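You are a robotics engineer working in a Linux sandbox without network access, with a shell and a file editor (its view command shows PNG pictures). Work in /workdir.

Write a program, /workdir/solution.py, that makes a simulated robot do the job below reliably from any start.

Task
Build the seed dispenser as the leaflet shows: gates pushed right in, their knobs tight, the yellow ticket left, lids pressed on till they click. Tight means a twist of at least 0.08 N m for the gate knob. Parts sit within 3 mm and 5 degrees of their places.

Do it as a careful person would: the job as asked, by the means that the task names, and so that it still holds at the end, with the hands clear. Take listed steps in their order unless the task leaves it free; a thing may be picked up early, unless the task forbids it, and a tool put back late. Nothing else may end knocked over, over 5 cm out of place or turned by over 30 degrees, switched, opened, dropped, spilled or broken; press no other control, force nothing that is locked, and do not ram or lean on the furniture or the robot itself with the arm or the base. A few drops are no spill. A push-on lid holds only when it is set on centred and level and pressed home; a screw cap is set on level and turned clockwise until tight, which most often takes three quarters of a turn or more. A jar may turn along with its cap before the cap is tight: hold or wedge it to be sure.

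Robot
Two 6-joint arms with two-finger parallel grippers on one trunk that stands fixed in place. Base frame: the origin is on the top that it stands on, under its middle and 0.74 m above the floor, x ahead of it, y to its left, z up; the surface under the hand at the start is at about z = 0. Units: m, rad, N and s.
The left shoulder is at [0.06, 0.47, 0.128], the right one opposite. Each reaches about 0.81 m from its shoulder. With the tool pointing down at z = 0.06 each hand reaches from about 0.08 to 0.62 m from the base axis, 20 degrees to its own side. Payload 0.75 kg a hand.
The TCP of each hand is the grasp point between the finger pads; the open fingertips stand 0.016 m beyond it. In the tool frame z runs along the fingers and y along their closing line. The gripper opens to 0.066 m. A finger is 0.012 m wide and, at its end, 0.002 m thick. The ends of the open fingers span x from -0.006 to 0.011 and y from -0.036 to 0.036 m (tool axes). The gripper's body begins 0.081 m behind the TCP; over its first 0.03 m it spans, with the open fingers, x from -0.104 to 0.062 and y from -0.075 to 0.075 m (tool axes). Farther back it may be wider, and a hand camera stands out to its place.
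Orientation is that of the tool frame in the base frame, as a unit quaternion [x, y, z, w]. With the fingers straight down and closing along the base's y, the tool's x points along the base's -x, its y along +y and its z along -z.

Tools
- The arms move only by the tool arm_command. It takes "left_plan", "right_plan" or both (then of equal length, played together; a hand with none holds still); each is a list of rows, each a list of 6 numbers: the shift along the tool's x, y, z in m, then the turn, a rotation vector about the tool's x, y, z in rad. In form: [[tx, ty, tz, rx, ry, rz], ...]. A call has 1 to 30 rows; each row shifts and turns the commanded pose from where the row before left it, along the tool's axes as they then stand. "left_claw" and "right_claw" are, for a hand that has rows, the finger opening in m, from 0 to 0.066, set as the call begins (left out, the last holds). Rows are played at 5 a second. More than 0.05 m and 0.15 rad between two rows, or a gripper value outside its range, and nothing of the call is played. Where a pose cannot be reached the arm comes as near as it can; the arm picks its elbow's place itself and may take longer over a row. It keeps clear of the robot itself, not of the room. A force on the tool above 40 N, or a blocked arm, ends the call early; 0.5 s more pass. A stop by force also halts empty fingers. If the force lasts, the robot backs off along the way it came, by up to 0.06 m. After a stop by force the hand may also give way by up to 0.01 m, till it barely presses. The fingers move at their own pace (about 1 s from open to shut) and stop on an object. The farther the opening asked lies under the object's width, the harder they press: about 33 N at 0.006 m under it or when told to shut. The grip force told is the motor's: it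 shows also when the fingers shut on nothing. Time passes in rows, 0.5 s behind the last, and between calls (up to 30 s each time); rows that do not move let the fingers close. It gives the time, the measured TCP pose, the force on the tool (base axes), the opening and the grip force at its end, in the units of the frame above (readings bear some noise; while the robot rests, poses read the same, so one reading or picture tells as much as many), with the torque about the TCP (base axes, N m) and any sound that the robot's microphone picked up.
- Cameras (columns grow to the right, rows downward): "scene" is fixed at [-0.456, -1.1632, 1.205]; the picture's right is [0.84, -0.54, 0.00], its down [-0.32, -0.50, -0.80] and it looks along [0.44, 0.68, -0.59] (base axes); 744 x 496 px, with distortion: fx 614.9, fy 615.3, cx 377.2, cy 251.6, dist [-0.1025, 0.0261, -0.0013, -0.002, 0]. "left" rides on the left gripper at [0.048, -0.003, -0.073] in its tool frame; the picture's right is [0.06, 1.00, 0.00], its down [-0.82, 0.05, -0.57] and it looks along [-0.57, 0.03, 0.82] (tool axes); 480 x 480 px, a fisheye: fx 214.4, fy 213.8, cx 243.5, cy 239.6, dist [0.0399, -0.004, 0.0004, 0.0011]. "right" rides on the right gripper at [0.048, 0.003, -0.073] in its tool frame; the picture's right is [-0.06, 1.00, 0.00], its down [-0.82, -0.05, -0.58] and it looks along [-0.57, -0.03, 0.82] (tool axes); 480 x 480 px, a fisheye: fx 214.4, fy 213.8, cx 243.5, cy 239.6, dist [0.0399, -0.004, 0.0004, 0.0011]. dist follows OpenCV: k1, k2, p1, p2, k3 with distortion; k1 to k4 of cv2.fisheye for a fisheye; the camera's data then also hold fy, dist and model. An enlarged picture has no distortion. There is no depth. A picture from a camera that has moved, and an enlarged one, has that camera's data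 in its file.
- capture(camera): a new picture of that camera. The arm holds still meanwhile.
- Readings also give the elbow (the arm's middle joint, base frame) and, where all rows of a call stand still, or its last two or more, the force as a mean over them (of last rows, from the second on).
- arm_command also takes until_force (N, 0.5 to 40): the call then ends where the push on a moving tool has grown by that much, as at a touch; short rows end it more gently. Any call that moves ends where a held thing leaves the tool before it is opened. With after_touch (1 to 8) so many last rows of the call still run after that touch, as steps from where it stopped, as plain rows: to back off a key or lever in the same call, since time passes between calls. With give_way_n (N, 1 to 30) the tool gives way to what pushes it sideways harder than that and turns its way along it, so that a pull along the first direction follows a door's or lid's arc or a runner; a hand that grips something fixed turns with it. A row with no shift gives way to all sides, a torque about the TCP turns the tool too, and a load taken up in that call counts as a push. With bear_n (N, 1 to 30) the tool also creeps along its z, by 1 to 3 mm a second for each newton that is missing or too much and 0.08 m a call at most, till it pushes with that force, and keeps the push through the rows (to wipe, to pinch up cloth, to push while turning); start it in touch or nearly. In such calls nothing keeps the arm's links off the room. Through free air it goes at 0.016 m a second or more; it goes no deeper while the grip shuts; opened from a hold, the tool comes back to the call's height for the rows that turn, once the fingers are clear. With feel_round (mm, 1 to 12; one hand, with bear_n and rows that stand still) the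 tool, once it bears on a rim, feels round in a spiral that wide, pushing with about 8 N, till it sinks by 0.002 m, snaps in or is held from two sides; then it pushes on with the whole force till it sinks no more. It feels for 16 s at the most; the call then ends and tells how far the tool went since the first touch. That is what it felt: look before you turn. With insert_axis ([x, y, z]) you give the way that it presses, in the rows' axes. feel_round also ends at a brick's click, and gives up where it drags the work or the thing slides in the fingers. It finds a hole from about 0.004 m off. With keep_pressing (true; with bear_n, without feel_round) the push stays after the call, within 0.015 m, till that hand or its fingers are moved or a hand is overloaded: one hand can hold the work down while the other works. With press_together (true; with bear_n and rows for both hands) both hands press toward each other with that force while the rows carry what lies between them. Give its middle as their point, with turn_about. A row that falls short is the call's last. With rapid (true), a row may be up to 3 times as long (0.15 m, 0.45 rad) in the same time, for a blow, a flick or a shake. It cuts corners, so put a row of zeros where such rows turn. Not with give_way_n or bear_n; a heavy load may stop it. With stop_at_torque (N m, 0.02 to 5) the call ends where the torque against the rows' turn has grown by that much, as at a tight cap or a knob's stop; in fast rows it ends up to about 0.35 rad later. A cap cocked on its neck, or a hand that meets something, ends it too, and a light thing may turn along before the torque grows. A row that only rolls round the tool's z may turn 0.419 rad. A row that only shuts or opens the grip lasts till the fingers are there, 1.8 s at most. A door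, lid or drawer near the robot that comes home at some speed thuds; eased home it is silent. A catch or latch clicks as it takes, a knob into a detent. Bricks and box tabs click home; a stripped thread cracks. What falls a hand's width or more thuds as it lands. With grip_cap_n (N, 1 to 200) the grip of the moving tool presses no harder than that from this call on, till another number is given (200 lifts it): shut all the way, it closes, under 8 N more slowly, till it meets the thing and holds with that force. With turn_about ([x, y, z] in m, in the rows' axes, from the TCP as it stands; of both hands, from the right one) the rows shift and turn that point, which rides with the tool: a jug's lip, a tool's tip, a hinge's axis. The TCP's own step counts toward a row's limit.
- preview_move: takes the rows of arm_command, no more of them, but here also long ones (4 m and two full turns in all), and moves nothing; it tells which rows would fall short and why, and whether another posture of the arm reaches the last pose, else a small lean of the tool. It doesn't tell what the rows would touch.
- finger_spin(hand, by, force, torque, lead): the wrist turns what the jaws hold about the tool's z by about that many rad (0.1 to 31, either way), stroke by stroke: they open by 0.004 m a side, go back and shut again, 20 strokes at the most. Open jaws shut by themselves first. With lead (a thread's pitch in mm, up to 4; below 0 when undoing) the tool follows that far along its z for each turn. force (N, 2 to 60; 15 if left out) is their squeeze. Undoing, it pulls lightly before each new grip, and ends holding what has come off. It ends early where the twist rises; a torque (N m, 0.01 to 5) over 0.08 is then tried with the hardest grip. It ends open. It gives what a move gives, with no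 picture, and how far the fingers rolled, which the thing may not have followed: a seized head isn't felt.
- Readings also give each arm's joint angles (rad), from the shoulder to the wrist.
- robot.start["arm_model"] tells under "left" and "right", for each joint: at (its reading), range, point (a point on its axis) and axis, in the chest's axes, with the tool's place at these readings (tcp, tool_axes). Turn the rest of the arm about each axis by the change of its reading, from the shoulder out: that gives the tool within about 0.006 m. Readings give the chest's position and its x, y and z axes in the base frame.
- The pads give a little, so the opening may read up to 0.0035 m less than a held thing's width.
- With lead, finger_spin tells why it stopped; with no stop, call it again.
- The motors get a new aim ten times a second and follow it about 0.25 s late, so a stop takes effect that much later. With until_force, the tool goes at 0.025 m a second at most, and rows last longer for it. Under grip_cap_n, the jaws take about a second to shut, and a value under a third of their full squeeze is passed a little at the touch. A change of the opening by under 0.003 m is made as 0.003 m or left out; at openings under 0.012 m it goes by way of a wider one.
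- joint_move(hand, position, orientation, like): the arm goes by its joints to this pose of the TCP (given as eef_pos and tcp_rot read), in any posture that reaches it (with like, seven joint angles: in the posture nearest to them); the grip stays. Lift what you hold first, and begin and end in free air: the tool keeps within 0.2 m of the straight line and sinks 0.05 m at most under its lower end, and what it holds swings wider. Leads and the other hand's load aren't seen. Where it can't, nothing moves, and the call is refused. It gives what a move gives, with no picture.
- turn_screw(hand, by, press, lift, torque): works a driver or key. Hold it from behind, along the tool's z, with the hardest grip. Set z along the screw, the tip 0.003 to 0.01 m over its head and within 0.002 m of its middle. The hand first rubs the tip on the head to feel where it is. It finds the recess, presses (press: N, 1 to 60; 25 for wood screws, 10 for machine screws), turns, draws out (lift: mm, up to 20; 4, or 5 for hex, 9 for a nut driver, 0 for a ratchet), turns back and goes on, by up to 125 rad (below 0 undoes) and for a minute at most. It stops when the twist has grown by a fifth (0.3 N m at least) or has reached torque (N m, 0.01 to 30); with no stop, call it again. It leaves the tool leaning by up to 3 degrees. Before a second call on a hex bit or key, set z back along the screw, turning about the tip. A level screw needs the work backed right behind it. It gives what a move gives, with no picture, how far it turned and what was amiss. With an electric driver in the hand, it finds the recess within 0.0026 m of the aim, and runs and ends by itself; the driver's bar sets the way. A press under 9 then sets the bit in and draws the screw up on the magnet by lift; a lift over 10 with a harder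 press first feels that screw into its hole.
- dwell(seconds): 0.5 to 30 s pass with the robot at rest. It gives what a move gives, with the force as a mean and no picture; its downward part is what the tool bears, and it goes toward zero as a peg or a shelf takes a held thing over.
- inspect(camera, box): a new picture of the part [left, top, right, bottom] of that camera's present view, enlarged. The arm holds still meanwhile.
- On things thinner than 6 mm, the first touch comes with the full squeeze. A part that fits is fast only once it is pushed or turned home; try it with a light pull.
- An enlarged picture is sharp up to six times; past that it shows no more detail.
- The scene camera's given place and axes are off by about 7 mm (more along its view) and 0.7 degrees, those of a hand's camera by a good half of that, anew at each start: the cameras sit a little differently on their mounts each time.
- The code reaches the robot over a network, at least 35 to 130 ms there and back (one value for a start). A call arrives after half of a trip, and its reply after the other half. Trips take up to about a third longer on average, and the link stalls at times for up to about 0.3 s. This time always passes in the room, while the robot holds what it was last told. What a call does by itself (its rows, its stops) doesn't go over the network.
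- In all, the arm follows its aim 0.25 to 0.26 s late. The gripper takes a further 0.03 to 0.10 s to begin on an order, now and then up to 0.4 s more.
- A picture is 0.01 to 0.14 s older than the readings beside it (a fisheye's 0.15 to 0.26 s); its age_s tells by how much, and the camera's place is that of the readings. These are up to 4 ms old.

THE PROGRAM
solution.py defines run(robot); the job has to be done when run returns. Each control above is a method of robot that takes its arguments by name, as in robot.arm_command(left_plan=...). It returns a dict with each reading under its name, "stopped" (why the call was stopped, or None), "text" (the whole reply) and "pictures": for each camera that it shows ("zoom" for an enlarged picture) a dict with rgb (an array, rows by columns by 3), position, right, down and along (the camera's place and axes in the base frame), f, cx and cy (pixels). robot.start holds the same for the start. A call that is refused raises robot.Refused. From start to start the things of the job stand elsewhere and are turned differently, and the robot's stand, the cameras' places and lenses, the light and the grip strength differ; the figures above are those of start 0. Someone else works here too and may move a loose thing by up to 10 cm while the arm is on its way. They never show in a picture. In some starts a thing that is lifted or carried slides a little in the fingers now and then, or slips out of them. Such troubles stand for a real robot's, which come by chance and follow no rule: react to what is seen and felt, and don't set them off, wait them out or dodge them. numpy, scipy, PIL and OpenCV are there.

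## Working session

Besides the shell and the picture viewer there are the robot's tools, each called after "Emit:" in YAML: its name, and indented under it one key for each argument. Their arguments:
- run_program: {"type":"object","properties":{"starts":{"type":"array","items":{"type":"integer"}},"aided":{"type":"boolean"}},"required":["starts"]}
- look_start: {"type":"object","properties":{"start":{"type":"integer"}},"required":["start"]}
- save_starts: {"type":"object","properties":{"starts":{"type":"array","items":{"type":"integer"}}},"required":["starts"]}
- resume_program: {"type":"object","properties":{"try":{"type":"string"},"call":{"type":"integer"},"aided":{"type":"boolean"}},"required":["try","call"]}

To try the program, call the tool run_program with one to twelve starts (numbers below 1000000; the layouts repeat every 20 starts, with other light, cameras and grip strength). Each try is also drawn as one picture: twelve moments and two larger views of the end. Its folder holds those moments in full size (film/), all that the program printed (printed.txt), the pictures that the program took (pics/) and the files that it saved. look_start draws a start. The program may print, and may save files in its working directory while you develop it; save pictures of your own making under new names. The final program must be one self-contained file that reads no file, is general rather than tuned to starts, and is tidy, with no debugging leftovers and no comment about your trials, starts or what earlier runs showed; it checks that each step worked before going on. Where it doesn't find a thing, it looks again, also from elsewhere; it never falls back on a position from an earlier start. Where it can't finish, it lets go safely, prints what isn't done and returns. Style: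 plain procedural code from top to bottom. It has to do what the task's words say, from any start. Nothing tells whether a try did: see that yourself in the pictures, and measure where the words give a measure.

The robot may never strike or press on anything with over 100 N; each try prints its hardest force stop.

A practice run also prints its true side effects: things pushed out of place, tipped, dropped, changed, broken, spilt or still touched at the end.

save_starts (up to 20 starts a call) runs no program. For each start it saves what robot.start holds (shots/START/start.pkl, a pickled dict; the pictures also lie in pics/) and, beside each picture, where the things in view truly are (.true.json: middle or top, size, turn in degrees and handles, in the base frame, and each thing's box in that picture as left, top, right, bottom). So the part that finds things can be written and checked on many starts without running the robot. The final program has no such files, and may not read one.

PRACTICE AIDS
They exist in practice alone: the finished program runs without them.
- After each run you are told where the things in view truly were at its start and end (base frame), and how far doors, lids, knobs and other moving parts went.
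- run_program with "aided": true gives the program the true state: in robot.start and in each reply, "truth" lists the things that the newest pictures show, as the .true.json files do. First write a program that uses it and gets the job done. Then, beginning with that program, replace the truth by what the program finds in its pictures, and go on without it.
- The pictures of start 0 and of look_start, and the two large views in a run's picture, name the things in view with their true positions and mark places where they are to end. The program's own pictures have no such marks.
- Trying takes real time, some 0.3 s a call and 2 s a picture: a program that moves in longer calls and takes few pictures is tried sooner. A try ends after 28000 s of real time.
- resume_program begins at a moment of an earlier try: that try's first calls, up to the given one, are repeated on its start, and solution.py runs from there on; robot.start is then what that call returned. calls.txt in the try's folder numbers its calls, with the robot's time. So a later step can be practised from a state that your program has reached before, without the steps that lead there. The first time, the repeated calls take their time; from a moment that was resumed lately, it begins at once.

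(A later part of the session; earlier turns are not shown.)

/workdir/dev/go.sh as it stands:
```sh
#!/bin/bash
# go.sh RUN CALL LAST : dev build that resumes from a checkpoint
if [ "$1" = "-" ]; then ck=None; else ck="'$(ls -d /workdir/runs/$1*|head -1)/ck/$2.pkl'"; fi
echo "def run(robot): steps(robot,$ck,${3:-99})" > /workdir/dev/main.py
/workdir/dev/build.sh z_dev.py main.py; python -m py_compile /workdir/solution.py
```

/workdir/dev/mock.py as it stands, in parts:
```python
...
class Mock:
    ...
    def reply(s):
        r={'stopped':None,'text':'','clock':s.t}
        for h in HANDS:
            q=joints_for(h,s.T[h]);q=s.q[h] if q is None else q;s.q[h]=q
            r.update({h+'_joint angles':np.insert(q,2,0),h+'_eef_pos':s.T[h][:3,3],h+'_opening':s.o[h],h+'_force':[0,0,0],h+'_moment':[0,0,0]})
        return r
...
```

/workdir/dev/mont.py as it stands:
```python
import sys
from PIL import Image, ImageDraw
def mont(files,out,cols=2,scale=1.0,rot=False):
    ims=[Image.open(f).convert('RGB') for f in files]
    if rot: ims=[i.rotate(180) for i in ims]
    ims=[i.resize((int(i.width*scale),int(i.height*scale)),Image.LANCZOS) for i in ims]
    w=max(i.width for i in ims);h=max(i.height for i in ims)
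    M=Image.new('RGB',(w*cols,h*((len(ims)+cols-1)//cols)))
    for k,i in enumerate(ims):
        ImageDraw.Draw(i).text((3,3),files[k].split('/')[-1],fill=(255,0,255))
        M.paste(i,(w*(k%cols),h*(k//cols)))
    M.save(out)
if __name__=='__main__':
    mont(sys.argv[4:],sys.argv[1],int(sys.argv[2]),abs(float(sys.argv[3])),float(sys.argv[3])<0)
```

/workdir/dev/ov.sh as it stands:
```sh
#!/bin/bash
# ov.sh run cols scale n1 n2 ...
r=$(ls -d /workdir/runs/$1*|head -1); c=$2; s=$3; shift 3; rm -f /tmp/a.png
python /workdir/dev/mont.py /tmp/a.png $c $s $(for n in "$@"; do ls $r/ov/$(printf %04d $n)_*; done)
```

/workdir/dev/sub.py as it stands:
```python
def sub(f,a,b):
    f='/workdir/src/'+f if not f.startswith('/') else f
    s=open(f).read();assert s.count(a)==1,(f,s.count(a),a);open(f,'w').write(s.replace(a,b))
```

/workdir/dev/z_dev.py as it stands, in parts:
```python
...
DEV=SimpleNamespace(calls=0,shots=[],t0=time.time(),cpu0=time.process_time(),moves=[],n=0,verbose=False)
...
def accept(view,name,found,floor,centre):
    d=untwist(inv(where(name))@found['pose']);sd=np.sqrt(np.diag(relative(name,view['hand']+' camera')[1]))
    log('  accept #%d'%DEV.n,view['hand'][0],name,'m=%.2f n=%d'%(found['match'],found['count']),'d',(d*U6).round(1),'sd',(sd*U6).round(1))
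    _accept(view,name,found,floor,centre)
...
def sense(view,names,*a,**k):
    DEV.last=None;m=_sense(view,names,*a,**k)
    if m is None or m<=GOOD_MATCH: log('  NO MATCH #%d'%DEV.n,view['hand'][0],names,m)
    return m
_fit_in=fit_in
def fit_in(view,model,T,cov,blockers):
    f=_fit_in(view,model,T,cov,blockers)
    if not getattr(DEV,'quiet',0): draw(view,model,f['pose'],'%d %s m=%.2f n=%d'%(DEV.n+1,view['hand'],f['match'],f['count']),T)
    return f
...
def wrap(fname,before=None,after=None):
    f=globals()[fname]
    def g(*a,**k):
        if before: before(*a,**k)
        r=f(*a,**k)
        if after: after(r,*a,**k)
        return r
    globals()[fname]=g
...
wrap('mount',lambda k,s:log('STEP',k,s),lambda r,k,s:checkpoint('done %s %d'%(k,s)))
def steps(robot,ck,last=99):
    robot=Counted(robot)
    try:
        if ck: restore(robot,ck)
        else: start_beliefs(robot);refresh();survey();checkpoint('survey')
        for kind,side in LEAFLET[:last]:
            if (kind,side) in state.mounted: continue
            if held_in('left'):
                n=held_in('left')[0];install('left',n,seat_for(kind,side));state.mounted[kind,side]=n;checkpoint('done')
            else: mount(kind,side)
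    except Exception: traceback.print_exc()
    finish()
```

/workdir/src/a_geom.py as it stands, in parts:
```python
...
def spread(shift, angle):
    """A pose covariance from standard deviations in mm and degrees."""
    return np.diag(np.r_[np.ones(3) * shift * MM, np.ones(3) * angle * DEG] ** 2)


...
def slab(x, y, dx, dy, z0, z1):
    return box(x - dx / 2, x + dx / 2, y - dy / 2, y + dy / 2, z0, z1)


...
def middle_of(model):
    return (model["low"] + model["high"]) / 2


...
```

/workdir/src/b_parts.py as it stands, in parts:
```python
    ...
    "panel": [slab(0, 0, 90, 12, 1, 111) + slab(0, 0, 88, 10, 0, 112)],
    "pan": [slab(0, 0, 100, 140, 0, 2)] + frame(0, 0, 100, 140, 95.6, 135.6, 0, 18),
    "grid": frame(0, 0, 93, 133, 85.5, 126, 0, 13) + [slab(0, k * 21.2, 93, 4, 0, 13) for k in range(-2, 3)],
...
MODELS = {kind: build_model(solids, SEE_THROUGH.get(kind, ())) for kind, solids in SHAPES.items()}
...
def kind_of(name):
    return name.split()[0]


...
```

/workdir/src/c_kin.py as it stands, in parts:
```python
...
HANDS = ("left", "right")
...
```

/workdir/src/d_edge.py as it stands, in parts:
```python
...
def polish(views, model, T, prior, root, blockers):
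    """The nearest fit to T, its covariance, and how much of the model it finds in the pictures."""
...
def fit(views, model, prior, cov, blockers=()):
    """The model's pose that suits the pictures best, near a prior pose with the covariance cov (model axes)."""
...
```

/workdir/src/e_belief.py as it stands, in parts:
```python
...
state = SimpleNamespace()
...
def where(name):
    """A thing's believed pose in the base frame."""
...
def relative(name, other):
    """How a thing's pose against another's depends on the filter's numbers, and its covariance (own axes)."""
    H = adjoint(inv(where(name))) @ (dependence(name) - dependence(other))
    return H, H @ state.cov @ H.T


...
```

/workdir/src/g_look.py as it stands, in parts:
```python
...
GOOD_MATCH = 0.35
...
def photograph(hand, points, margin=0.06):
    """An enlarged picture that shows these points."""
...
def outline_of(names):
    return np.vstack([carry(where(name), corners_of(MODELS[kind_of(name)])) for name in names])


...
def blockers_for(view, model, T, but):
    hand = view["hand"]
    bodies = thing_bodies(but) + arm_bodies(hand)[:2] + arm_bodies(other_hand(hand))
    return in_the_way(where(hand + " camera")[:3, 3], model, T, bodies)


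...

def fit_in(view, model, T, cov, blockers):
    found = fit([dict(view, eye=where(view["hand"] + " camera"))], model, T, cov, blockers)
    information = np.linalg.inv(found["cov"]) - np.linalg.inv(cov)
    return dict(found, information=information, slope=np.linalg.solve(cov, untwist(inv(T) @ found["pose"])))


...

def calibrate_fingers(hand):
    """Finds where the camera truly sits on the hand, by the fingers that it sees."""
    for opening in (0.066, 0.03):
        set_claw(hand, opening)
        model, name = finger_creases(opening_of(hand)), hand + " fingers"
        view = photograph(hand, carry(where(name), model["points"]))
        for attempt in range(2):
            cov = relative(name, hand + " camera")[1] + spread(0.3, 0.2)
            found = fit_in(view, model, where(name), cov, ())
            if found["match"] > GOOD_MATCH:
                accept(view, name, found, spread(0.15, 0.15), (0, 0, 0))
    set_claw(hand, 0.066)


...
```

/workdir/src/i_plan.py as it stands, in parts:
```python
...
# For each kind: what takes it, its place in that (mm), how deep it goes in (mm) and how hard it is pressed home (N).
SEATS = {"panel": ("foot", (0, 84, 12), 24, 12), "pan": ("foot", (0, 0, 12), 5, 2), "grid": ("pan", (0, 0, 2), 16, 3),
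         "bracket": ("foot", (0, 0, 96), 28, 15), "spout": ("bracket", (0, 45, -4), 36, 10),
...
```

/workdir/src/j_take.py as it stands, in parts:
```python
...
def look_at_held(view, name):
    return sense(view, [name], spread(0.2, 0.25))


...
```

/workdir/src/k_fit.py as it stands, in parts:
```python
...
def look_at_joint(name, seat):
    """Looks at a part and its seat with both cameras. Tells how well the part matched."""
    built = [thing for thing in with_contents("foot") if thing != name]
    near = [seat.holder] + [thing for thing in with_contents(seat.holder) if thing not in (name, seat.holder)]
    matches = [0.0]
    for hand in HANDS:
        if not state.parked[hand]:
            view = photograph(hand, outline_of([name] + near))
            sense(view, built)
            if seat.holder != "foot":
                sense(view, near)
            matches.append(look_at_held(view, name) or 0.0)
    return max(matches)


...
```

View /workdir/start0/pics/000_scene.png

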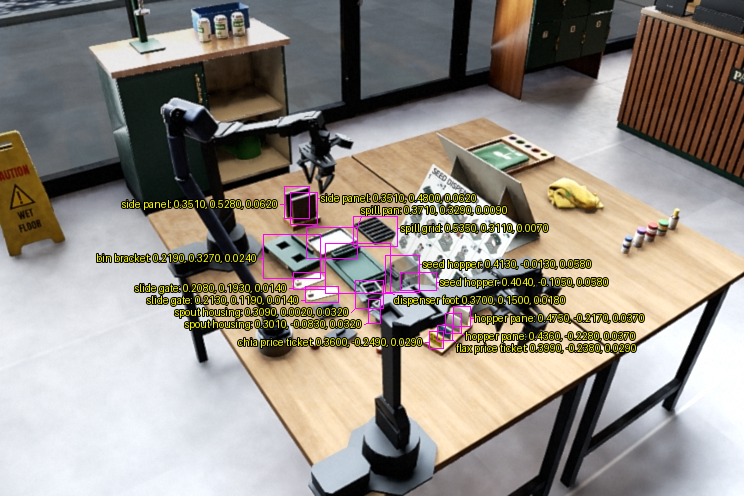

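```bash
cd /workdir && cut -c1-200 runs/017_start1/printed.txt | head -130
```

```text
[148 180s] STEP pan 0
[149 187s] GRASP left pan grip [-49.   0.  12.] yaw 90 tilt 0 [418. 283.   0.   0.   0.  90.]
[151 191s]   accept #1 l pan m=0.81 n=383 d [ 0.5 -0.7  0.5 -0.   0.  -0.3] sd [1.3 1.5 1.  0.3 0.3 0.5]
[153 192s]   accept #2 l pan m=0.78 n=379 d [-0.1  0.2 -0.1  0.  -0.   0.1] sd [0.8 0.8 0.4 0.2 0.2 0.4]
[161 200s]   opening 2.4 grip 33.0
[163 202s]   accept #3 l pan m=0.74 n=346 d [-0.6 -0.6 -0.3 -0.1  0.9 -0.1] sd [0.4 1.9 1.9 2.  1.  1. ]
[163 202s]   in hand [-1.   0.2  0.1 -0.8 -0.3  0.1]
[163 202s] CHECKPOINT holding pan call 163 real 94 cpu 1
[164 209s]     mv go 133.8 aside [-1.   2.3  0. ] turn [ 0.1  0.  -0.3] F [-2.1, 3.4, -1.6] M [0.1, 0.12, 0.01] e [ 0.1  0.5 -1.   0.1  0.4  0.3] op 2.4
[165 209s]   accept #4 l foot m=0.83 n=289 d [ 1.6  0.5  0.3 -0.1 -0.3  0.1] sd [1.6 1.9 1.  0.4 0.4 0.3]
[165 209s]   accept #5 l pan m=0.63 n=344 d [-0.2 -0.1 -0.4  0.1 -0.   0. ] sd [0.2 0.2 0.4 0.3 0.5 0.3]
[165 209s]   LOOK pan m=0.63 go 133.6 aside [-2.1  1.8  0. ] turn [ 0.2  0.3 -0.4]
[166 210s]     mv go 129.9 aside [-1.1  0.5  0. ] turn [ 0.3  0.4 -0.4] F [-4.2, 4.4, -3.0] M [0.12, 0.12, 0.02] e [-0.   0.5 -1.   0.  -0.   0.4] op 2.4
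[167 213s]     mv go 37.0 aside [ 3.2 -3.2  0. ] turn [-0.4 -0.3  0.2] F [0.8, -0.9, 0.6] M [0.09, 0.19, -0.01] e [-0.   0.3  0.5  0.1 -0.6  0.2] op 2.4
[169 218s]   accept #6 l foot m=0.57 n=376 d [ 1.3 -0.2 -0.   0.4 -0.6  0.2] sd [1.  1.  0.7 0.3 0.3 0.5]
[169 218s]   accept #7 l pan m=0.69 n=359 d [-0.2 -0.   0.1  0.   0.3 -0. ] sd [0.2 1.1 1.1 1.2 0.5 0.4]
[170 218s]   accept #8 r foot m=0.53 n=1343 d [-1.8  1.4  0.4  0.2  0.1 -0.2] sd [1.8 1.7 1.3 0.3 0.3 0.4]
[170 218s]   accept #9 r pan m=0.71 n=269 d [ 1.2 -0.4  0.3  0.4 -1.1  0.3] sd [0.4 0.5 0.8 0.4 0.5 0.3]
[170 218s]   LOOK pan m=0.71 go 36.0 aside [ 2.7 -2.5  0. ] turn [-0.  -0.5  0.3]
[171 220s]     mv go 18.4 aside [ 0.  -1.4  0. ] turn [-0.4 -0.2  0.4] F [0.2, -0.6, 0.4] M [0.12, 0.13, 0.02] e [-0.1  0.3  0.3  0.2 -0.2 -0.4] op 2.4
[172 220s]     mv go 14.5 aside [-0.1 -0.3  0. ] turn [-0.1  0.  -0.1] F [0.6, -1.1, 0.4] M [0.09, 0.21, 0.03] e [-0.1  0.2  0.6  0.  -0.6 -0. ] op 2.4
[173 220s]   accept #10 l foot m=0.67 n=598 d [-0.8  1.1 -0.1 -0.1  0.3 -0.3] sd [0.3 0.3 0.5 0.2 0.2 0.2]
[173 220s]   accept #11 l pan m=0.60 n=359 d [-0.1  0.  -0.1 -0.1  0.1 -0.1] sd [0.1 0.2 0.3 0.2 0.3 0.2]
[174 220s]   accept #12 r foot m=0.54 n=1261 d [-0.2 -0.  -0.  -0.  -0.  -0.1] sd [0.4 0.4 0.4 0.2 0.2 0.2]
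[174 220s]   accept #13 r pan m=0.69 n=263 d [ 0.6  0.1  0.   0.  -0.4  0. ] sd [0.3 0.3 0.4 0.2 0.2 0.2]
[174 220s]   LOOK pan m=0.69 go 14.6 aside [ 0.4 -1.   0. ] turn [-0.1 -0.1 -0. ]
[175 221s]     mv go 11.0 aside [-0.1 -0.3  0. ] turn [-0.2 -0.2 -0. ] F [0.0, -0.6, -0.5] M [0.07, 0.17, 0.01] e [-0.2  0.2  0.5  0.  -0.4 -0.1] op 2.4
[176 222s]     mv go 9.4 aside [-0.4  0.2  0. ] turn [-0.2 -0.2 -0. ] F [0.3, -0.3, 0.2] M [0.05, 0.16, 0.02] e [-0.2  0.3  0.4  0.  -0.4 -0.1] op 2.4
[177 223s]     mv go 6.9 aside [0.6 0.8 0. ] turn [-0.2 -0.1  0.1] F [-0.1, -0.5, 0.3] M [0.07, 0.21, 0.03] e [-0.1  0.3  0.4  0.  -0.4 -0.1] op 2.4
[178 224s]     mv go 5.4 aside [0.5 0.2 0. ] turn [-0.2 -0.2  0.1] F [-0.2, -0.8, 0.9] M [0.16, 0.13, 0.03] e [ 0.1  0.4  0.3  0.  -0.4  0.1] op 2.4
[179 224s]     mv go 2.2 aside [-0.3 -0.3  0. ] turn [-0.2 -0.1  0. ] F [0.1, -1.0, 0.6] M [0.08, 0.22, 0.01] e [ 0.   0.3  0.3  0.  -0.3  0.1] op 2.4
[180 225s]     mv go 1.1 aside [-0.1 -0.1  0. ] turn [-0.2 -0.2  0.1] F [0.0, -1.1, 3.0] M [0.28, 0.24, 0.04] e [-0.1  0.3  0.3  0.  -0.3 -0.1] op 2.4
[180 225s] ENTER pan True go 1.1 aside [-0.1 -0.1  0. ] turn [-0.2 -0.2  0.1]
[181 226s]     mv go 1.1 aside [-0.1 -0.1  0. ] turn [-0.2 -0.2  0.1] F [0.0, -0.7, 2.2] M [0.26, 0.15, 0.03] e [-0.1  0.6 -0.1  0.1  0.1 -0.2] op 2.4
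[182 227s]     mv go 1.0 aside [-0.1 -0.1  0. ] turn [-0.2 -0.3 -0. ] F [-1.0, 0.8, 2.8] M [0.31, 0.19, 0.05] e [-0.2  0.7 -0.1  0.2 -0.  -0.2] op 2.4
[183 228s]     mv go 0.9 aside [-0.2 -0.1  0. ] turn [-0.1 -0.2 -0. ] F [0.2, 0.5, -1.2] M [-0.09, 0.09, 0.03] e [-0.  -0.   0.  -0.  -0.1  0. ] op 2.4
[187 232s]   accept #14 l foot m=0.67 n=839 d [-0.2 -0.7 -0.6 -0.1  0.1  0.1] sd [0.3 0.3 0.3 0.2 0.2 0.1]
[187 232s]   accept #15 l pan m=0.76 n=382 d [-0.4  0.6  0.4  0.   0.5 -0.1] sd [1.5 1.5 1.5 1.2 1.2 1.2]
[188 232s]   accept #16 r foot m=0.54 n=1297 d [-0.2  0.  -0.  -0.   0.  -0. ] sd [0.3 0.3 0.3 0.1 0.2 0.1]
[188 232s]   accept #17 r pan m=0.65 n=289 d [ 0.3 -0.3 -0.6  0.2 -0.4  0. ] sd [0.4 0.4 0.5 0.4 0.6 0.3]
[188 232s]   LOOK pan m=0.76 go 0.7 aside [-0.4  0.3  0. ] turn [ 0.1 -0.2 -0. ]
[188 232s] CHECKPOINT done pan 0 call 188 real 128 cpu 3
[188 232s] STEP grid 0
[189 237s] GRASP left grid grip [0. 0. 9.] yaw 0 tilt 10 [603. 227.  -0.  -0.   0. -19.]
[192 245s]   accept #18 l grid m=0.54 n=1196 d [ 0.1 -1.3  0.2 -0.2  0.  -0.1] sd [1.3 1.4 1.1 0.3 0.3 0.6]
[194 246s]   accept #19 l grid m=0.56 n=1054 d [-0.1 -0.1 -0.2  0.   0.1  0. ] sd [0.8 0.8 0.3 0.2 0.2 0.5]
[202 254s]   opening 46.8 grip 32.9
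[204 256s]   accept #20 l grid m=0.56 n=929 d [ 0.4 -0.1  1.5  0.3 -0.1  0.1] sd [1.6 0.4 1.6 1.  2.  1. ]
[204 256s]   in hand [-2.3 -0.1 -1.7 -0.3 -0.3 -0. ]
[204 256s] CHECKPOINT holding grid call 204 real 148 cpu 4
[205 261s]     mv go 124.6 aside [ 1.6 -0.1  0. ] turn [ 1.   0.9 -0.2] F [6.8, -7.0, 0.4] M [0.1, 0.1, -0.02] e [ 0.2 -1.5  0.6 -0.1 -0.4  0.4] op 46.8
[206 261s]   accept #21 l foot m=0.58 n=1495 d [-0.3  0.5  0.9  0.1  0.   0. ] sd [1.2 1.2 0.9 0.3 0.3 0.3]
[206 261s]   accept #22 l pan m=0.65 n=424 d [ 0.2  0.3  0.5  0.   0.  -0. ] sd [0.5 0.5 0.5 0.5 0.4 0.4]
[206 261s]   accept #23 l grid m=0.54 n=929 d [ 0. -0.  0.  0.  0.  0.] sd [0.2 0.2 0.2 0.3 0.3 0.3]
[206 261s]   LOOK grid m=0.54 go 123.5 aside [ 1.7 -1.   0. ] turn [ 0.8  0.9 -0.1]
[207 262s]     mv go 130.3 aside [ 0.1 -0.3  0. ] turn [ 0.2  0.3 -0.1] F [5.8, -5.7, 0.5] M [-0.01, 0.0, -0.05] e [ 0.2 -1.5  0.6 -0.2 -0.2  0.4] op 46.8
[208 264s]     mv go 45.5 aside [-1.5 -0.7  0. ] turn [-0.   0.1  0.2] F [0.3, 0.0, 1.9] M [0.08, 0.11, 0.03] e [ 0.   0.2  0.7 -0.2 -0.7  0.1] op 46.8
[210 271s]   accept #24 l foot m=0.55 n=1020 d [ 0.  -0.2  0.3 -0.   0.2  0.1] sd [1.  1.  0.6 0.2 0.2 0.5]
[210 271s]   accept #25 l pan m=0.72 n=320 d [-0.8 -0.6 -0.1 -0.1  1.6  0. ] sd [0.3 0.5 0.4 0.4 0.3 0.3]
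[210 271s]   accept #26 l grid m=0.50 n=923 d [-0.8 -0.1  2.7  0.3  0.2  0.1] sd [1.  0.2 1.  0.4 1.2 0.4]
[211 271s]   accept #27 r foot m=0.46 n=936 d [-0.2  0.  -0.1  0.1 -0.2 -0.1] sd [1.4 1.5 1.2 0.3 0.3 0.4]
[211 271s]   accept #28 r pan m=0.65 n=286 d [ 0.   0.2 -0.1  0.1 -0.1 -0. ] sd [0.4 0.4 0.4 0.4 0.3 0.3]
[211 271s]   accept #29 r grid m=0.63 n=801 d [ 0.2 -0.1 -1.5 -0.3  0.1  0.1] sd [0.4 0.4 0.4 0.4 0.4 0.3]
[211 271s]   LOOK grid m=0.63 go 44.3 aside [-2.9  0.3  0. ] turn [ 0.3 -0.6  0.1]
[212 273s]     mv go 31.1 aside [ 0.1 -0.3  0. ] turn [ 0.1 -0.4  0.2] F [0.1, -0.5, 1.5] M [0.09, 0.01, 0.01] e [-0.2  0.3  0.6  0.4 -0.6 -0.5] op 46.8
[213 273s]     mv go 24.5 aside [-0.1 -1.2  0. ] turn [-0.1 -0.2 -0.3] F [0.7, -1.1, 1.5] M [0.12, 0.05, 0.0] e [-0.2  0.2  0.7  0.1 -0.5  0. ] op 46.8
[214 273s]   accept #30 l foot m=0.62 n=780 d [-0.1  0.  -1.   0.  -0.1 -0. ] sd [0.3 0.3 0.3 0.2 0.2 0.2]
[214 273s]   accept #31 l pan m=0.69 n=370 d [-0.4  0.1 -0.9 -0.   0.7 -0. ] sd [0.2 0.3 0.2 0.2 0.2 0.2]
[214 273s]   accept #32 l grid m=0.46 n=926 d [ 0.1  0.1  0.4  0.2 -0.3  0. ] sd [0.2 0.1 0.2 0.2 0.2 0.2]
[215 273s]   accept #33 r foot m=0.45 n=825 d [ 0.2  0.1  0.2  0.1 -0.1  0. ] sd [0.4 0.3 0.3 0.1 0.2 0.2]
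[215 273s]   accept #34 r pan m=0.62 n=227 d [ 0.1  0.2  0.1  0.1 -0.   0. ] sd [0.3 0.3 0.2 0.2 0.2 0.2]
[215 273s]   accept #35 r grid m=0.55 n=807 d [-0.1 -0.1 -0.9 -0.2  0.2  0. ] sd [0.3 0.3 0.2 0.2 0.2 0.2]
[215 273s]   LOOK grid m=0.55 go 24.9 aside [ 0.  -1.3  0. ] turn [-0.2 -0.4 -0.3]
[216 275s]     mv go 22.1 aside [-0.2 -0.6  0. ] turn [-0.2 -0.5 -0.4] F [1.7, -0.6, 1.5] M [0.13, 0.05, 0.0] e [-0.3  0.2  0.6  0.2 -0.2  0. ] op 46.8
[217 275s]     mv go 19.4 aside [-0.   1.3  0. ] turn [-0.2 -0.2 -0. ] F [-0.7, 0.6, 1.5] M [0.02, 0.02, 0.02] e [-0.1  0.4  0.1  0.1  0.1  0.2] op 46.8
[218 276s]     mv go 15.9 aside [-0.9  0.9  0. ] turn [0.2 0.  0.1] F [-3.4, 5.4, 0.4] M [-0.05, -0.04, -0.05] e [-0.1  0.2 -0.1  0.2 -0.1 -0.1] op 46.8
[219 277s]     mv go 15.8 aside [-0.8  0.9  0. ] turn [0.2 0.  0.1] F [-3.9, 5.5, -0.6] M [-0.14, -0.03, 0.01] e [-0.1  0.4 -0.5  0.2  0.2 -0.3] op 46.8
[220 278s]     mv go 13.0 aside [-0.1  0.1  0. ] turn [0.4 0.2 0.1] F [-3.8, 4.8, 0.5] M [-0.06, -0.04, 0.0] e [-0.1  0.3 -0.3  0.2 -0.1 -0.3] op 46.8
[221 278s]     mv go 12.7 aside [-0.  0.  0.] turn [0.3 0.2 0.2] F [-2.6, 2.6, -0.2] M [0.05, 0.07, 0.01] e [-0.1  0.2 -0.   0.3 -0.4 -0.3] op 46.8
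[221 278s] ENTER grid True go 12.7 aside [-0.  0.  0.] turn [0.3 0.2 0.2]
[222 280s]     mv go 5.0 aside [ 1.  -1.4  0. ] turn [-0.2 -0.   0.2] F [-3.4, 0.7, 7.4] M [0.45, -0.1, 0.15] e [-0.2  0.4  0.7 -0.1 -1.1 -0.2] op 46.8
[223 281s]     mv go 4.3 aside [ 1.1 -1.5  0. ] turn [-0.3 -0.2  0.1] F [-3.7, 2.1, 9.2] M [0.47, -0.13, 0.13] e [-0.2  0.6  0.7  0.  -1.1 -0.1] op 46.8
[224 282s]     mv go 4.1 aside [ 0.6 -1.1  0. ] turn [-0.1 -0.1  0.1] F [-2.6, 3.4, -0.8] M [-0.11, -0.06, -0.02] e [-0.  -0.   0.   0.  -0.2  0. ] op 46.8
[228 286s]   accept #36 l foot m=0.57 n=1031 d [ 0.3 -0.2  0.  -0.   0.2  0. ] sd [0.3 0.3 0.2 0.2 0.1 0.1]
[228 286s]   accept #37 l pan m=0.76 n=377 d [-0.  -0.1 -0.7 -0.   0.9  0. ] sd [0.2 0.2 0.2 0.2 0.2 0.1]
[228 286s]   accept #38 l grid m=0.59 n=1044 d [-4.1  0.   3.  -0.5 -1.5 -0.2] sd [1.5 1.5 1.5 1.2 1.2 1.2]
[229 286s]   accept #39 r foot m=0.38 n=762 d [ 0.   0.3  0.5 -0.   0.  -0. ] sd [0.3 0.3 0.2 0.1 0.1 0.1]
[229 286s]   accept #40 r pan m=0.72 n=61 d [ 0.6 -0.4  0.3 -0.2 -0.   0.2] sd [0.3 0.2 0.2 0.1 0.1 0.1]
[229 286s]   accept #41 r grid m=0.41 n=910 d [ 0.  -0.2 -0.7  0.6  0.9  0.3] sd [0.4 0.3 0.4 0.4 0.4 0.3]
[229 286s]   LOOK grid m=0.59 go 6.6 aside [-3.4 -1.2  0. ] turn [-0.1 -1.   0.1]
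Traceback (most recent call last):
  File "solution.py", line 1725, in steps
    else: mount(kind,side)
          ~~~~~^^^^^^^^^^^
  File "solution.py", line 1700, in g
    r=f(*a,**k)
  File "solution.py", line 1590, in mount
    install(hand, name, seat)
    ~~~~~~~^^^^^^^^^^^^^^^^^^
  File "solution.py", line 1700, in g
    r=f(*a,**k)
  File "solution.py", line 1619, in install
    raise Trouble("the %s is not in its place" % kind_of(name))
<run_path>.Trouble: the grid is not in its place
[229 286s] END real 181 cpu 6
```

```bash
cd /workdir && dev/ov.sh 017 3 1 33 35 36 38 39 41; ls runs/017_start1 runs/017_start1/ck; cat shots/1/pics/000_scene.true.json | head -60
```

```text
runs/017_start1:
calls.txt
ck
film
film.png
moves.pkl
ov
pics
printed.txt
solution.py

runs/017_start1/ck:
163.pkl
188.pkl
204.pkl
{"time_s": 0.0, "things": [{"name": "dispenser foot", "centre": [0.421, 0.105, 0.018], "size": [0.2, 0.14, 0.036], "yaw": -88.0, "tilt": 0, "foot_top_z": [0.0, 0.036], "box": [332, 234, 406, 322]}, {"name": "bin bracket", "centre": [0.247, 0.308, 0.024], "size": [0.188, 0.098, 0.048], "yaw": -114.0, "tilt": 0, "foot_top_z": [0.0, 0.048], "box": [251, 217, 297, 290]}, {"name": "spill pan", "centre": [0.415, 0.282, 0.009], "size": [0.14, 0.1, 0.018], "yaw": 0.0, "tilt": 0, "foot_top_z": [0.0, 0.018], "box": [304, 205, 374, 257]}, {"name": "spill grid", "centre": [0.6, 0.226, 0.007], "size": [0.133, 0.093, 0.013], "yaw": -109.0, "tilt": 0, "foot_top_z": [0.0, 0.013], "box": [388, 192, 423, 228]}, {"name": "side panel", "centre": [0.451, 0.434, 0.062], "size": [0.012, 0.09, 0.112], "yaw": -67.0, "tilt": 0, "foot_top_z": [0.006, 0.118], "box": [304, 164, 325, 198]}, {"name": "spout housing", "centre": [0.361, -0.05, 0.032], "size": [0.056, 0.066, 0.064], "yaw": -80.0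, "tilt": 0, "foot_top_z": [0.0, 0.064], "box": [380, 307, 406, 350]}, {"name": "slide gate", "centre": [0.273, 0.138, 0.014], "size": [0.04, 0.098, 0.027], "yaw": -105.0, "tilt": 0, "foot_top_z": [0.0, 0.027], "box": [296, 284, 342, 310]}, {"name": "seed hopper", "centre": [0.489, -0.049, 0.058], "size": [0.058, 0.085, 0.115], "yaw": -91.0, "tilt": 0, "foot_top_z": [0.0, 0.115], "box": [444, 260, 480, 320]}, {"name": "hopper pane", "centre": [0.449, -0.253, 0.037], "size": [0.051, 0.003, 0.062], "yaw": -86.0, "tilt": 2, "foot_top_z": [0.006, 0.068], "box": [491, 367, 518, 400]}, {"name": "chia price ticket", "centre": [0.37, -0.258, 0.029], "size": [0.043, 0.003, 0.045], "yaw": -86.0, "tilt": 0, "foot_top_z": [0.006, 0.051], "box": [464, 397, 485, 424]}, {"name": "side panel", "centre": [0.469, 0.39, 0.062], "size": [0.012, 0.09, 0.112], "yaw": -67.0, "tilt": 0, "foot_top_z": [0.006, 0.118], "box": [321, 160, 345, 205]}, {"name": "spout housing", "centre": [0.367, -0.147, 0.032], "size": [0.056, 0.066, 0.064], "yaw": -98.0, "tilt": 0, "foot_top_z": [0.0, 0.064], "box": [445, 347, 457, 377]}, {"name": "slide gate", "centre": [0.268, 0.064, 0.014], "size": [0.04, 0.098, 0.027], "yaw": -90.0, "tilt": 0, "foot_top_z": [0.0, 0.027], "box": [311, 306, 357, 339]}, {"name": "seed hopper", "centre": [0.469, -0.141, 0.058], "size": [0.058, 0.085, 0.115], "yaw": -96.0, "tilt": 0, "foot_top_z": [0.0, 0.115], "box": [450, 294, 506, 354]}, {"name": "hopper pane", "centre": [0.489, -0.25, 0.037], "size": [0.051, 0.003, 0.062], "yaw": -86.0, "tilt": 2, "foot_top_z": [0.006, 0.068], "box": [505, 354, 533, 387]}, {"name": "flax price ticket", "centre": [0.41, -0.256, 0.029], "size": [0.043, 0.003, 0.045], "yaw": -86.0, "tilt": 0, "foot_top_z": [0.006, 0.051], "box": [478, 384, 501, 411]}]}
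```

View /tmp/a.png

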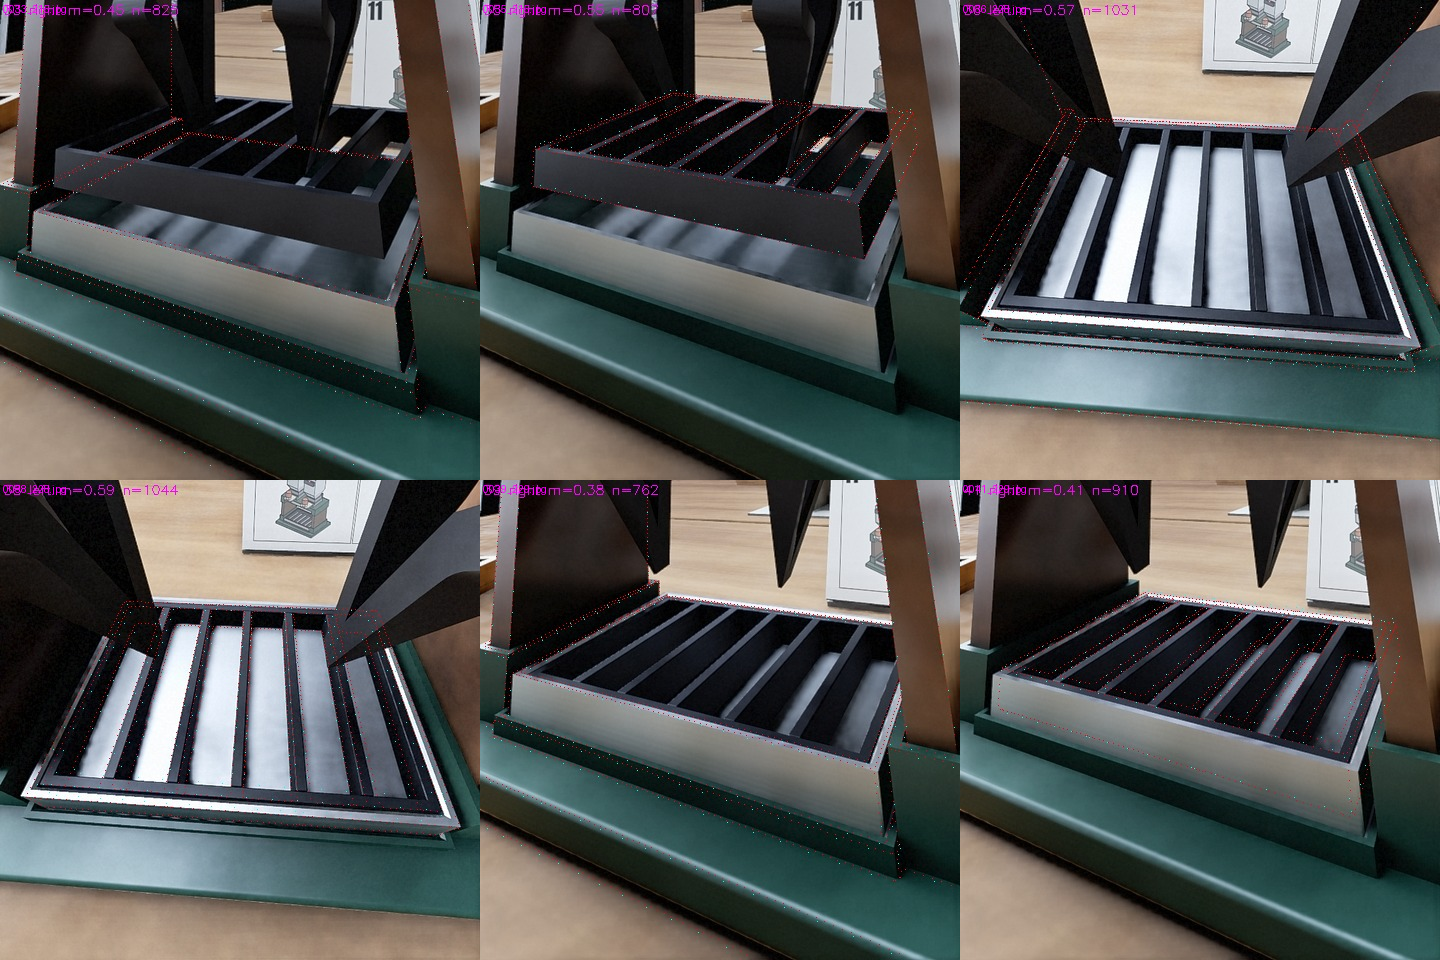

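```bash
cd /workdir && df -h . | tail -1 && ls runs/017_start1/pics | head -5 && cat > /tmp/e.py <<'E'
import sys;sys.path.insert(0,'/workdir/dev')
from sub import sub
sub('b_parts.py','"pan": [slab(0, 0, 100, 140, 0, 2)]','"pan": [slab(0, 0, 100, 140, 0, 4)]')
sub('i_plan.py','"grid": ("pan", (0, 0, 2), 16, 3)','"grid": ("pan", (0, 0, 4), 14, 3)')
sub('g_look.py','''def fit_in(view, model, T, cov, blockers):
    found = fit([dict(view, eye=where(view["hand"] + " camera"))], model, T, cov, blockers)
''','''def placed(view):
    return dict(view, eye=where(view["hand"] + " camera"))


def fit_in(view, model, T, cov, blockers, start=None):
    """A fit to one picture, with what the picture alone tells. With a start, it looks no farther than that."""
    if start is None:
        found = fit([placed(view)], model, T, cov, blockers)
    else:
        found = polish([placed(view)], model, start, T, np.linalg.cholesky(cov), blockers)
''')
sub('g_look.py','''def calibrate_fingers(hand):''','''def sense_together(views, name):
    """Fits a part to the pictures of both hands at once, which leaves less room for a false fit."""
    model = MODELS[kind_of(name)]
    covs = [1.5 * relative(name, view["hand"] + " camera")[1] + spread(0.3, 0.2) for view in views]
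    blockers = [body for view in views for body in blockers_for(view, model, where(name), [name])]
    both = fit([placed(view) for view in views], model, where(name), min(covs, key=np.trace), blockers)
    matches = [0.0]
    for view in views if both["match"] > 0.8 * GOOD_MATCH else ():
        cov = 1.5 * relative(name, view["hand"] + " camera")[1] + spread(0.3, 0.2)
        found = fit_in(view, model, where(name), cov, blockers, both["pose"])
        if found["count"] >= 20 and found["match"] > GOOD_MATCH:
            accept(view, name, found, spread(0.2, 0.25), middle_of(model))
            matches.append(found["match"])
    return max(matches)


def calibrate_fingers(hand):''')
sub('k_fit.py','''    matches = [0.0]
    for hand in HANDS:
        if not state.parked[hand]:
            view = photograph(hand, outline_of([name] + near))
            sense(view, built)
            if seat.holder != "foot":
                sense(view, near)
            matches.append(look_at_held(view, name) or 0.0)
    return max(matches)
''','''    views = [photograph(hand, outline_of([name] + near)) for hand in HANDS if not state.parked[hand]]
    for view in views:
        sense(view, built)
        if seat.holder != "foot":
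            sense(view, near)
    return sense_together(views, name)
''')
sub('/workdir/dev/z_dev.py','''def fit_in(view,model,T,cov,blockers):
    f=_fit_in(view,model,T,cov,blockers)''','''def fit_in(view,model,T,cov,blockers,start=None):
    f=_fit_in(view,model,T,cov,blockers,start)''')
sub('/workdir/dev/z_dev.py','''def steps(robot''','''def _ph(v,*a,**k):
    os.makedirs('ph',exist_ok=True)
    pickle.dump(({k:v for k,v in vars(state).items() if k not in('robot','reply')},{k:x for k,x in state.reply.items() if k!='pictures'},{k:x for k,x in v.items() if k not in('tone',)}),open('ph/%d.pkl'%DEV.calls,'wb'))
wrap('photograph',None,_ph)
def steps(robot''')
E
python /tmp/e.py && dev/go.sh 017 204 9 && echo ok
```

```text
/dev/vda        252G  1.8G   80G   3% /
174_zoom.json
174_zoom.png
178_zoom.json
178_zoom.png
180_zoom.json
ok
```

Emit:
resume_program:
  try: "017_start1"
  call: 204

```text
start 1: the program ran to its end; ended at 569 s after 256 calls; force stops 0; side effects: dsp gate0 is still touched; picture: runs/018_start1/film.png
truly, at the start (base frame, m): dispenser foot middle [0.421, 0.105, 0.018], turned -88.0 degrees; bin bracket middle [0.247, 0.308, 0.024], turned -114.0 degrees; spill pan middle [0.415, 0.282, 0.009], turned 0.0 degrees; spill grid middle [0.6, 0.226, 0.007], turned -109.0 degrees; side panel middle [0.451, 0.434, 0.062], turned -67.0 degrees; spout housing middle [0.361, -0.05, 0.032], turned -80.0 degrees; slide gate middle [0.273, 0.138, 0.014], turned -105.0 degrees; seed hopper middle [0.489, -0.049, 0.058], turned -91.0 degrees; hopper pane middle [0.449, -0.253, 0.037], turned -86.0 degrees; chia price ticket middle [0.37, -0.258, 0.029], turned -86.0 degrees; side panel middle [0.469, 0.39, 0.062], turned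 -67.0 degrees; spout housing middle [0.367, -0.147, 0.032], turned -98.0 degrees; slide gate middle [0.268, 0.064, 0.014], turned -90.0 degrees; seed hopper middle [0.469, -0.141, 0.058], turned -96.0 degrees; hopper pane middle [0.489, -0.25, 0.037], turned -86.0 degrees; flax price ticket middle [0.41, -0.256, 0.029], turned -86.0 degrees
truly, at the end (base frame, m): dispenser foot middle [0.421, 0.105, 0.018], turned -88.0 degrees; bin bracket middle [0.421, 0.104, 0.123], turned -88.0 degrees; spill pan middle [0.421, 0.104, 0.021], turned 92.0 degrees; spill grid middle [0.422, 0.104, 0.023], turned -88.0 degrees; side panel middle [0.424, 0.021, 0.068], turned -88.0 degrees; spout housing middle [0.415, 0.149, 0.125], turned -88.0 degrees; slide gate middle [0.316, 0.055, 0.145], turned -88.0 degrees; seed hopper middle [0.489, -0.049, 0.058], turned -91.0 degrees; hopper pane middle [0.449, -0.253, 0.037], turned -86.0 degrees; chia price ticket middle [0.37, -0.258, 0.029], turned -86.0 degrees; side panel middle [0.418, 0.189, 0.068], turned -88.0 degrees; spout housing middle [0.418, 0.059, 0.125], turned -88.0 degrees; slide gate middle [0.268, 0.064, 0.014], turned -90.0 degrees; seed hopper middle [0.469, -0.141, 0.058], turned -96.0 degrees; hopper pane middle [0.489, -0.25, 0.037], turned -86.0 degrees; flax price ticket middle [0.41, -0.256, 0.029], turned -86.0 degrees
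F [-3.1, 5.1, -1.8] M [-0.13, -0.1, -0.03] e [-0.4  0.6 -0.9  0.5  0.2 -0.7] op 14.9
[452 562s]     mv go 68.6 aside [0. 0. 0.] turn [-0.  0.  0.] F [-1.4, 5.6, -1.7] M [-0.09, -0.07, 0.0] e [-0.4  0.5 -0.7  0.5  0.1 -0.7] op 14.9
[453 563s]     mv go 67.5 aside [ 0.  -0.4  0.4] turn [-0. -0. -0.] F [-1.9, 5.0, -3.1] M [-0.12, -0.07, -0.03] e [-0.5  0.5 -0.7  0.5  0.1 -0.7] op 14.9
[454 564s]     mv go 65.0 aside [ 0.   0.2 -0.3] turn [ 0.1  0.  -0.1] F [-3.4, 4.7, -2.2] M [-0.03, -0.07, 0.02] e [-0.5  0.4 -0.7  0.5 -0.1 -0.7] op 14.9
[455 565s]     mv go 64.9 aside [ 0.  -1.  -0.2] turn [-0.1  0.  -0.1] F [-3.7, 6.3, -0.8] M [-0.08, -0.07, 0.02] e [-0.7  0.5 -0.8  0.5  0.2 -0.8] op 14.9
[456 565s]     mv go 65.1 aside [ 0.  -1.8 -0.3] turn [-0.1  0.3 -0.1] F [-5.3, 5.3, -0.7] M [-0.08, -0.04, 0.05] e [-1.2  0.4 -0.7  0.3 -0.  -1.2] op 14.9
[456 565s] ENTER gate 1 False go 65.1 aside [ 0.  -1.8 -0.3] turn [-0.1  0.3 -0.1]
[457 566s]     mv go 65.6 aside [ 0.  -2.1 -0.3] turn [-0.1  0.1  0. ] F [1.1, -1.7, 0.3] M [0.0, 0.04, -0.05] e [-0.1  0.  -0.   0.2  0.1 -0.3] op 14.9
[459 566s]   accept #158 l foot m=0.58 n=1030 d [-0.9  0.   0.2  0.1  0.   0. ] sd [0.3 0.3 0.2 0.1 0.1 0.1]
[459 566s]   accept #159 l spout 2 m=0.69 n=338 d [-0.1 -0.1  0.1  0.  -0.1  0. ] sd [0.2 0.2 0.2 0.1 0.1 0.1]
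[459 566s]   accept #160 r foot m=0.54 n=1632 d [-0.   0.1  0.1  0.   0.  -0. ] sd [0.3 0.3 0.2 0.1 0.1 0.1]
[459 566s]   accept #161 r spout 2 m=0.69 n=499 d [ 0.  -0.1  0.1 -0.2  0.1  0. ] sd [0.3 0.2 0.2 0.1 0.1 0.1]
[459 566s]   accept #162 l gate 1 m=0.56 n=174 d [-0.  -0.  -0.1 -0.2  0.   0.1] sd [0.2 0.1 0.1 0.2 0.1 0.2]
[459 566s]   accept #163 r gate 1 m=0.61 n=226 d [ 0.1 -0.2 -0.1  0.2 -0.1 -0.1] sd [0.3 0.2 0.2 0.2 0.1 0.2]
[459 566s]   LOOK gate 1 m=0.61 go 65.2 aside [ 0.  -2.  -0.4] turn [-0.1  0.1 -0. ]
[460 569s]     mv go 85.7 aside [ 0.  -0.5 -0.8] turn [ 0.3 -0.1 -0. ] F [3.2, -6.8, 0.5] M [0.09, 0.09, 0.06] e [-0.2 -1.2  0.3  0.2 -0.3 -0.3] op 14.9
Traceback (most recent call last):
  File "solution.py", line 1750, in steps
    else: mount(kind,side)
          ~~~~~^^^^^^^^^^^
  File "solution.py", line 1721, in g
    r=f(*a,**k)
  File "solution.py", line 1611, in mount
    install(hand, name, seat)
    ~~~~~~~^^^^^^^^^^^^^^^^^^
  File "solution.py", line 1721, in g
    r=f(*a,**k)
  File "solution.py", line 1630, in install
    raise Trouble("the %s won't go in" % kind_of(name))
<run_path>.Trouble: the gate won't go in
[460 569s] END real 399 cpu 29
```

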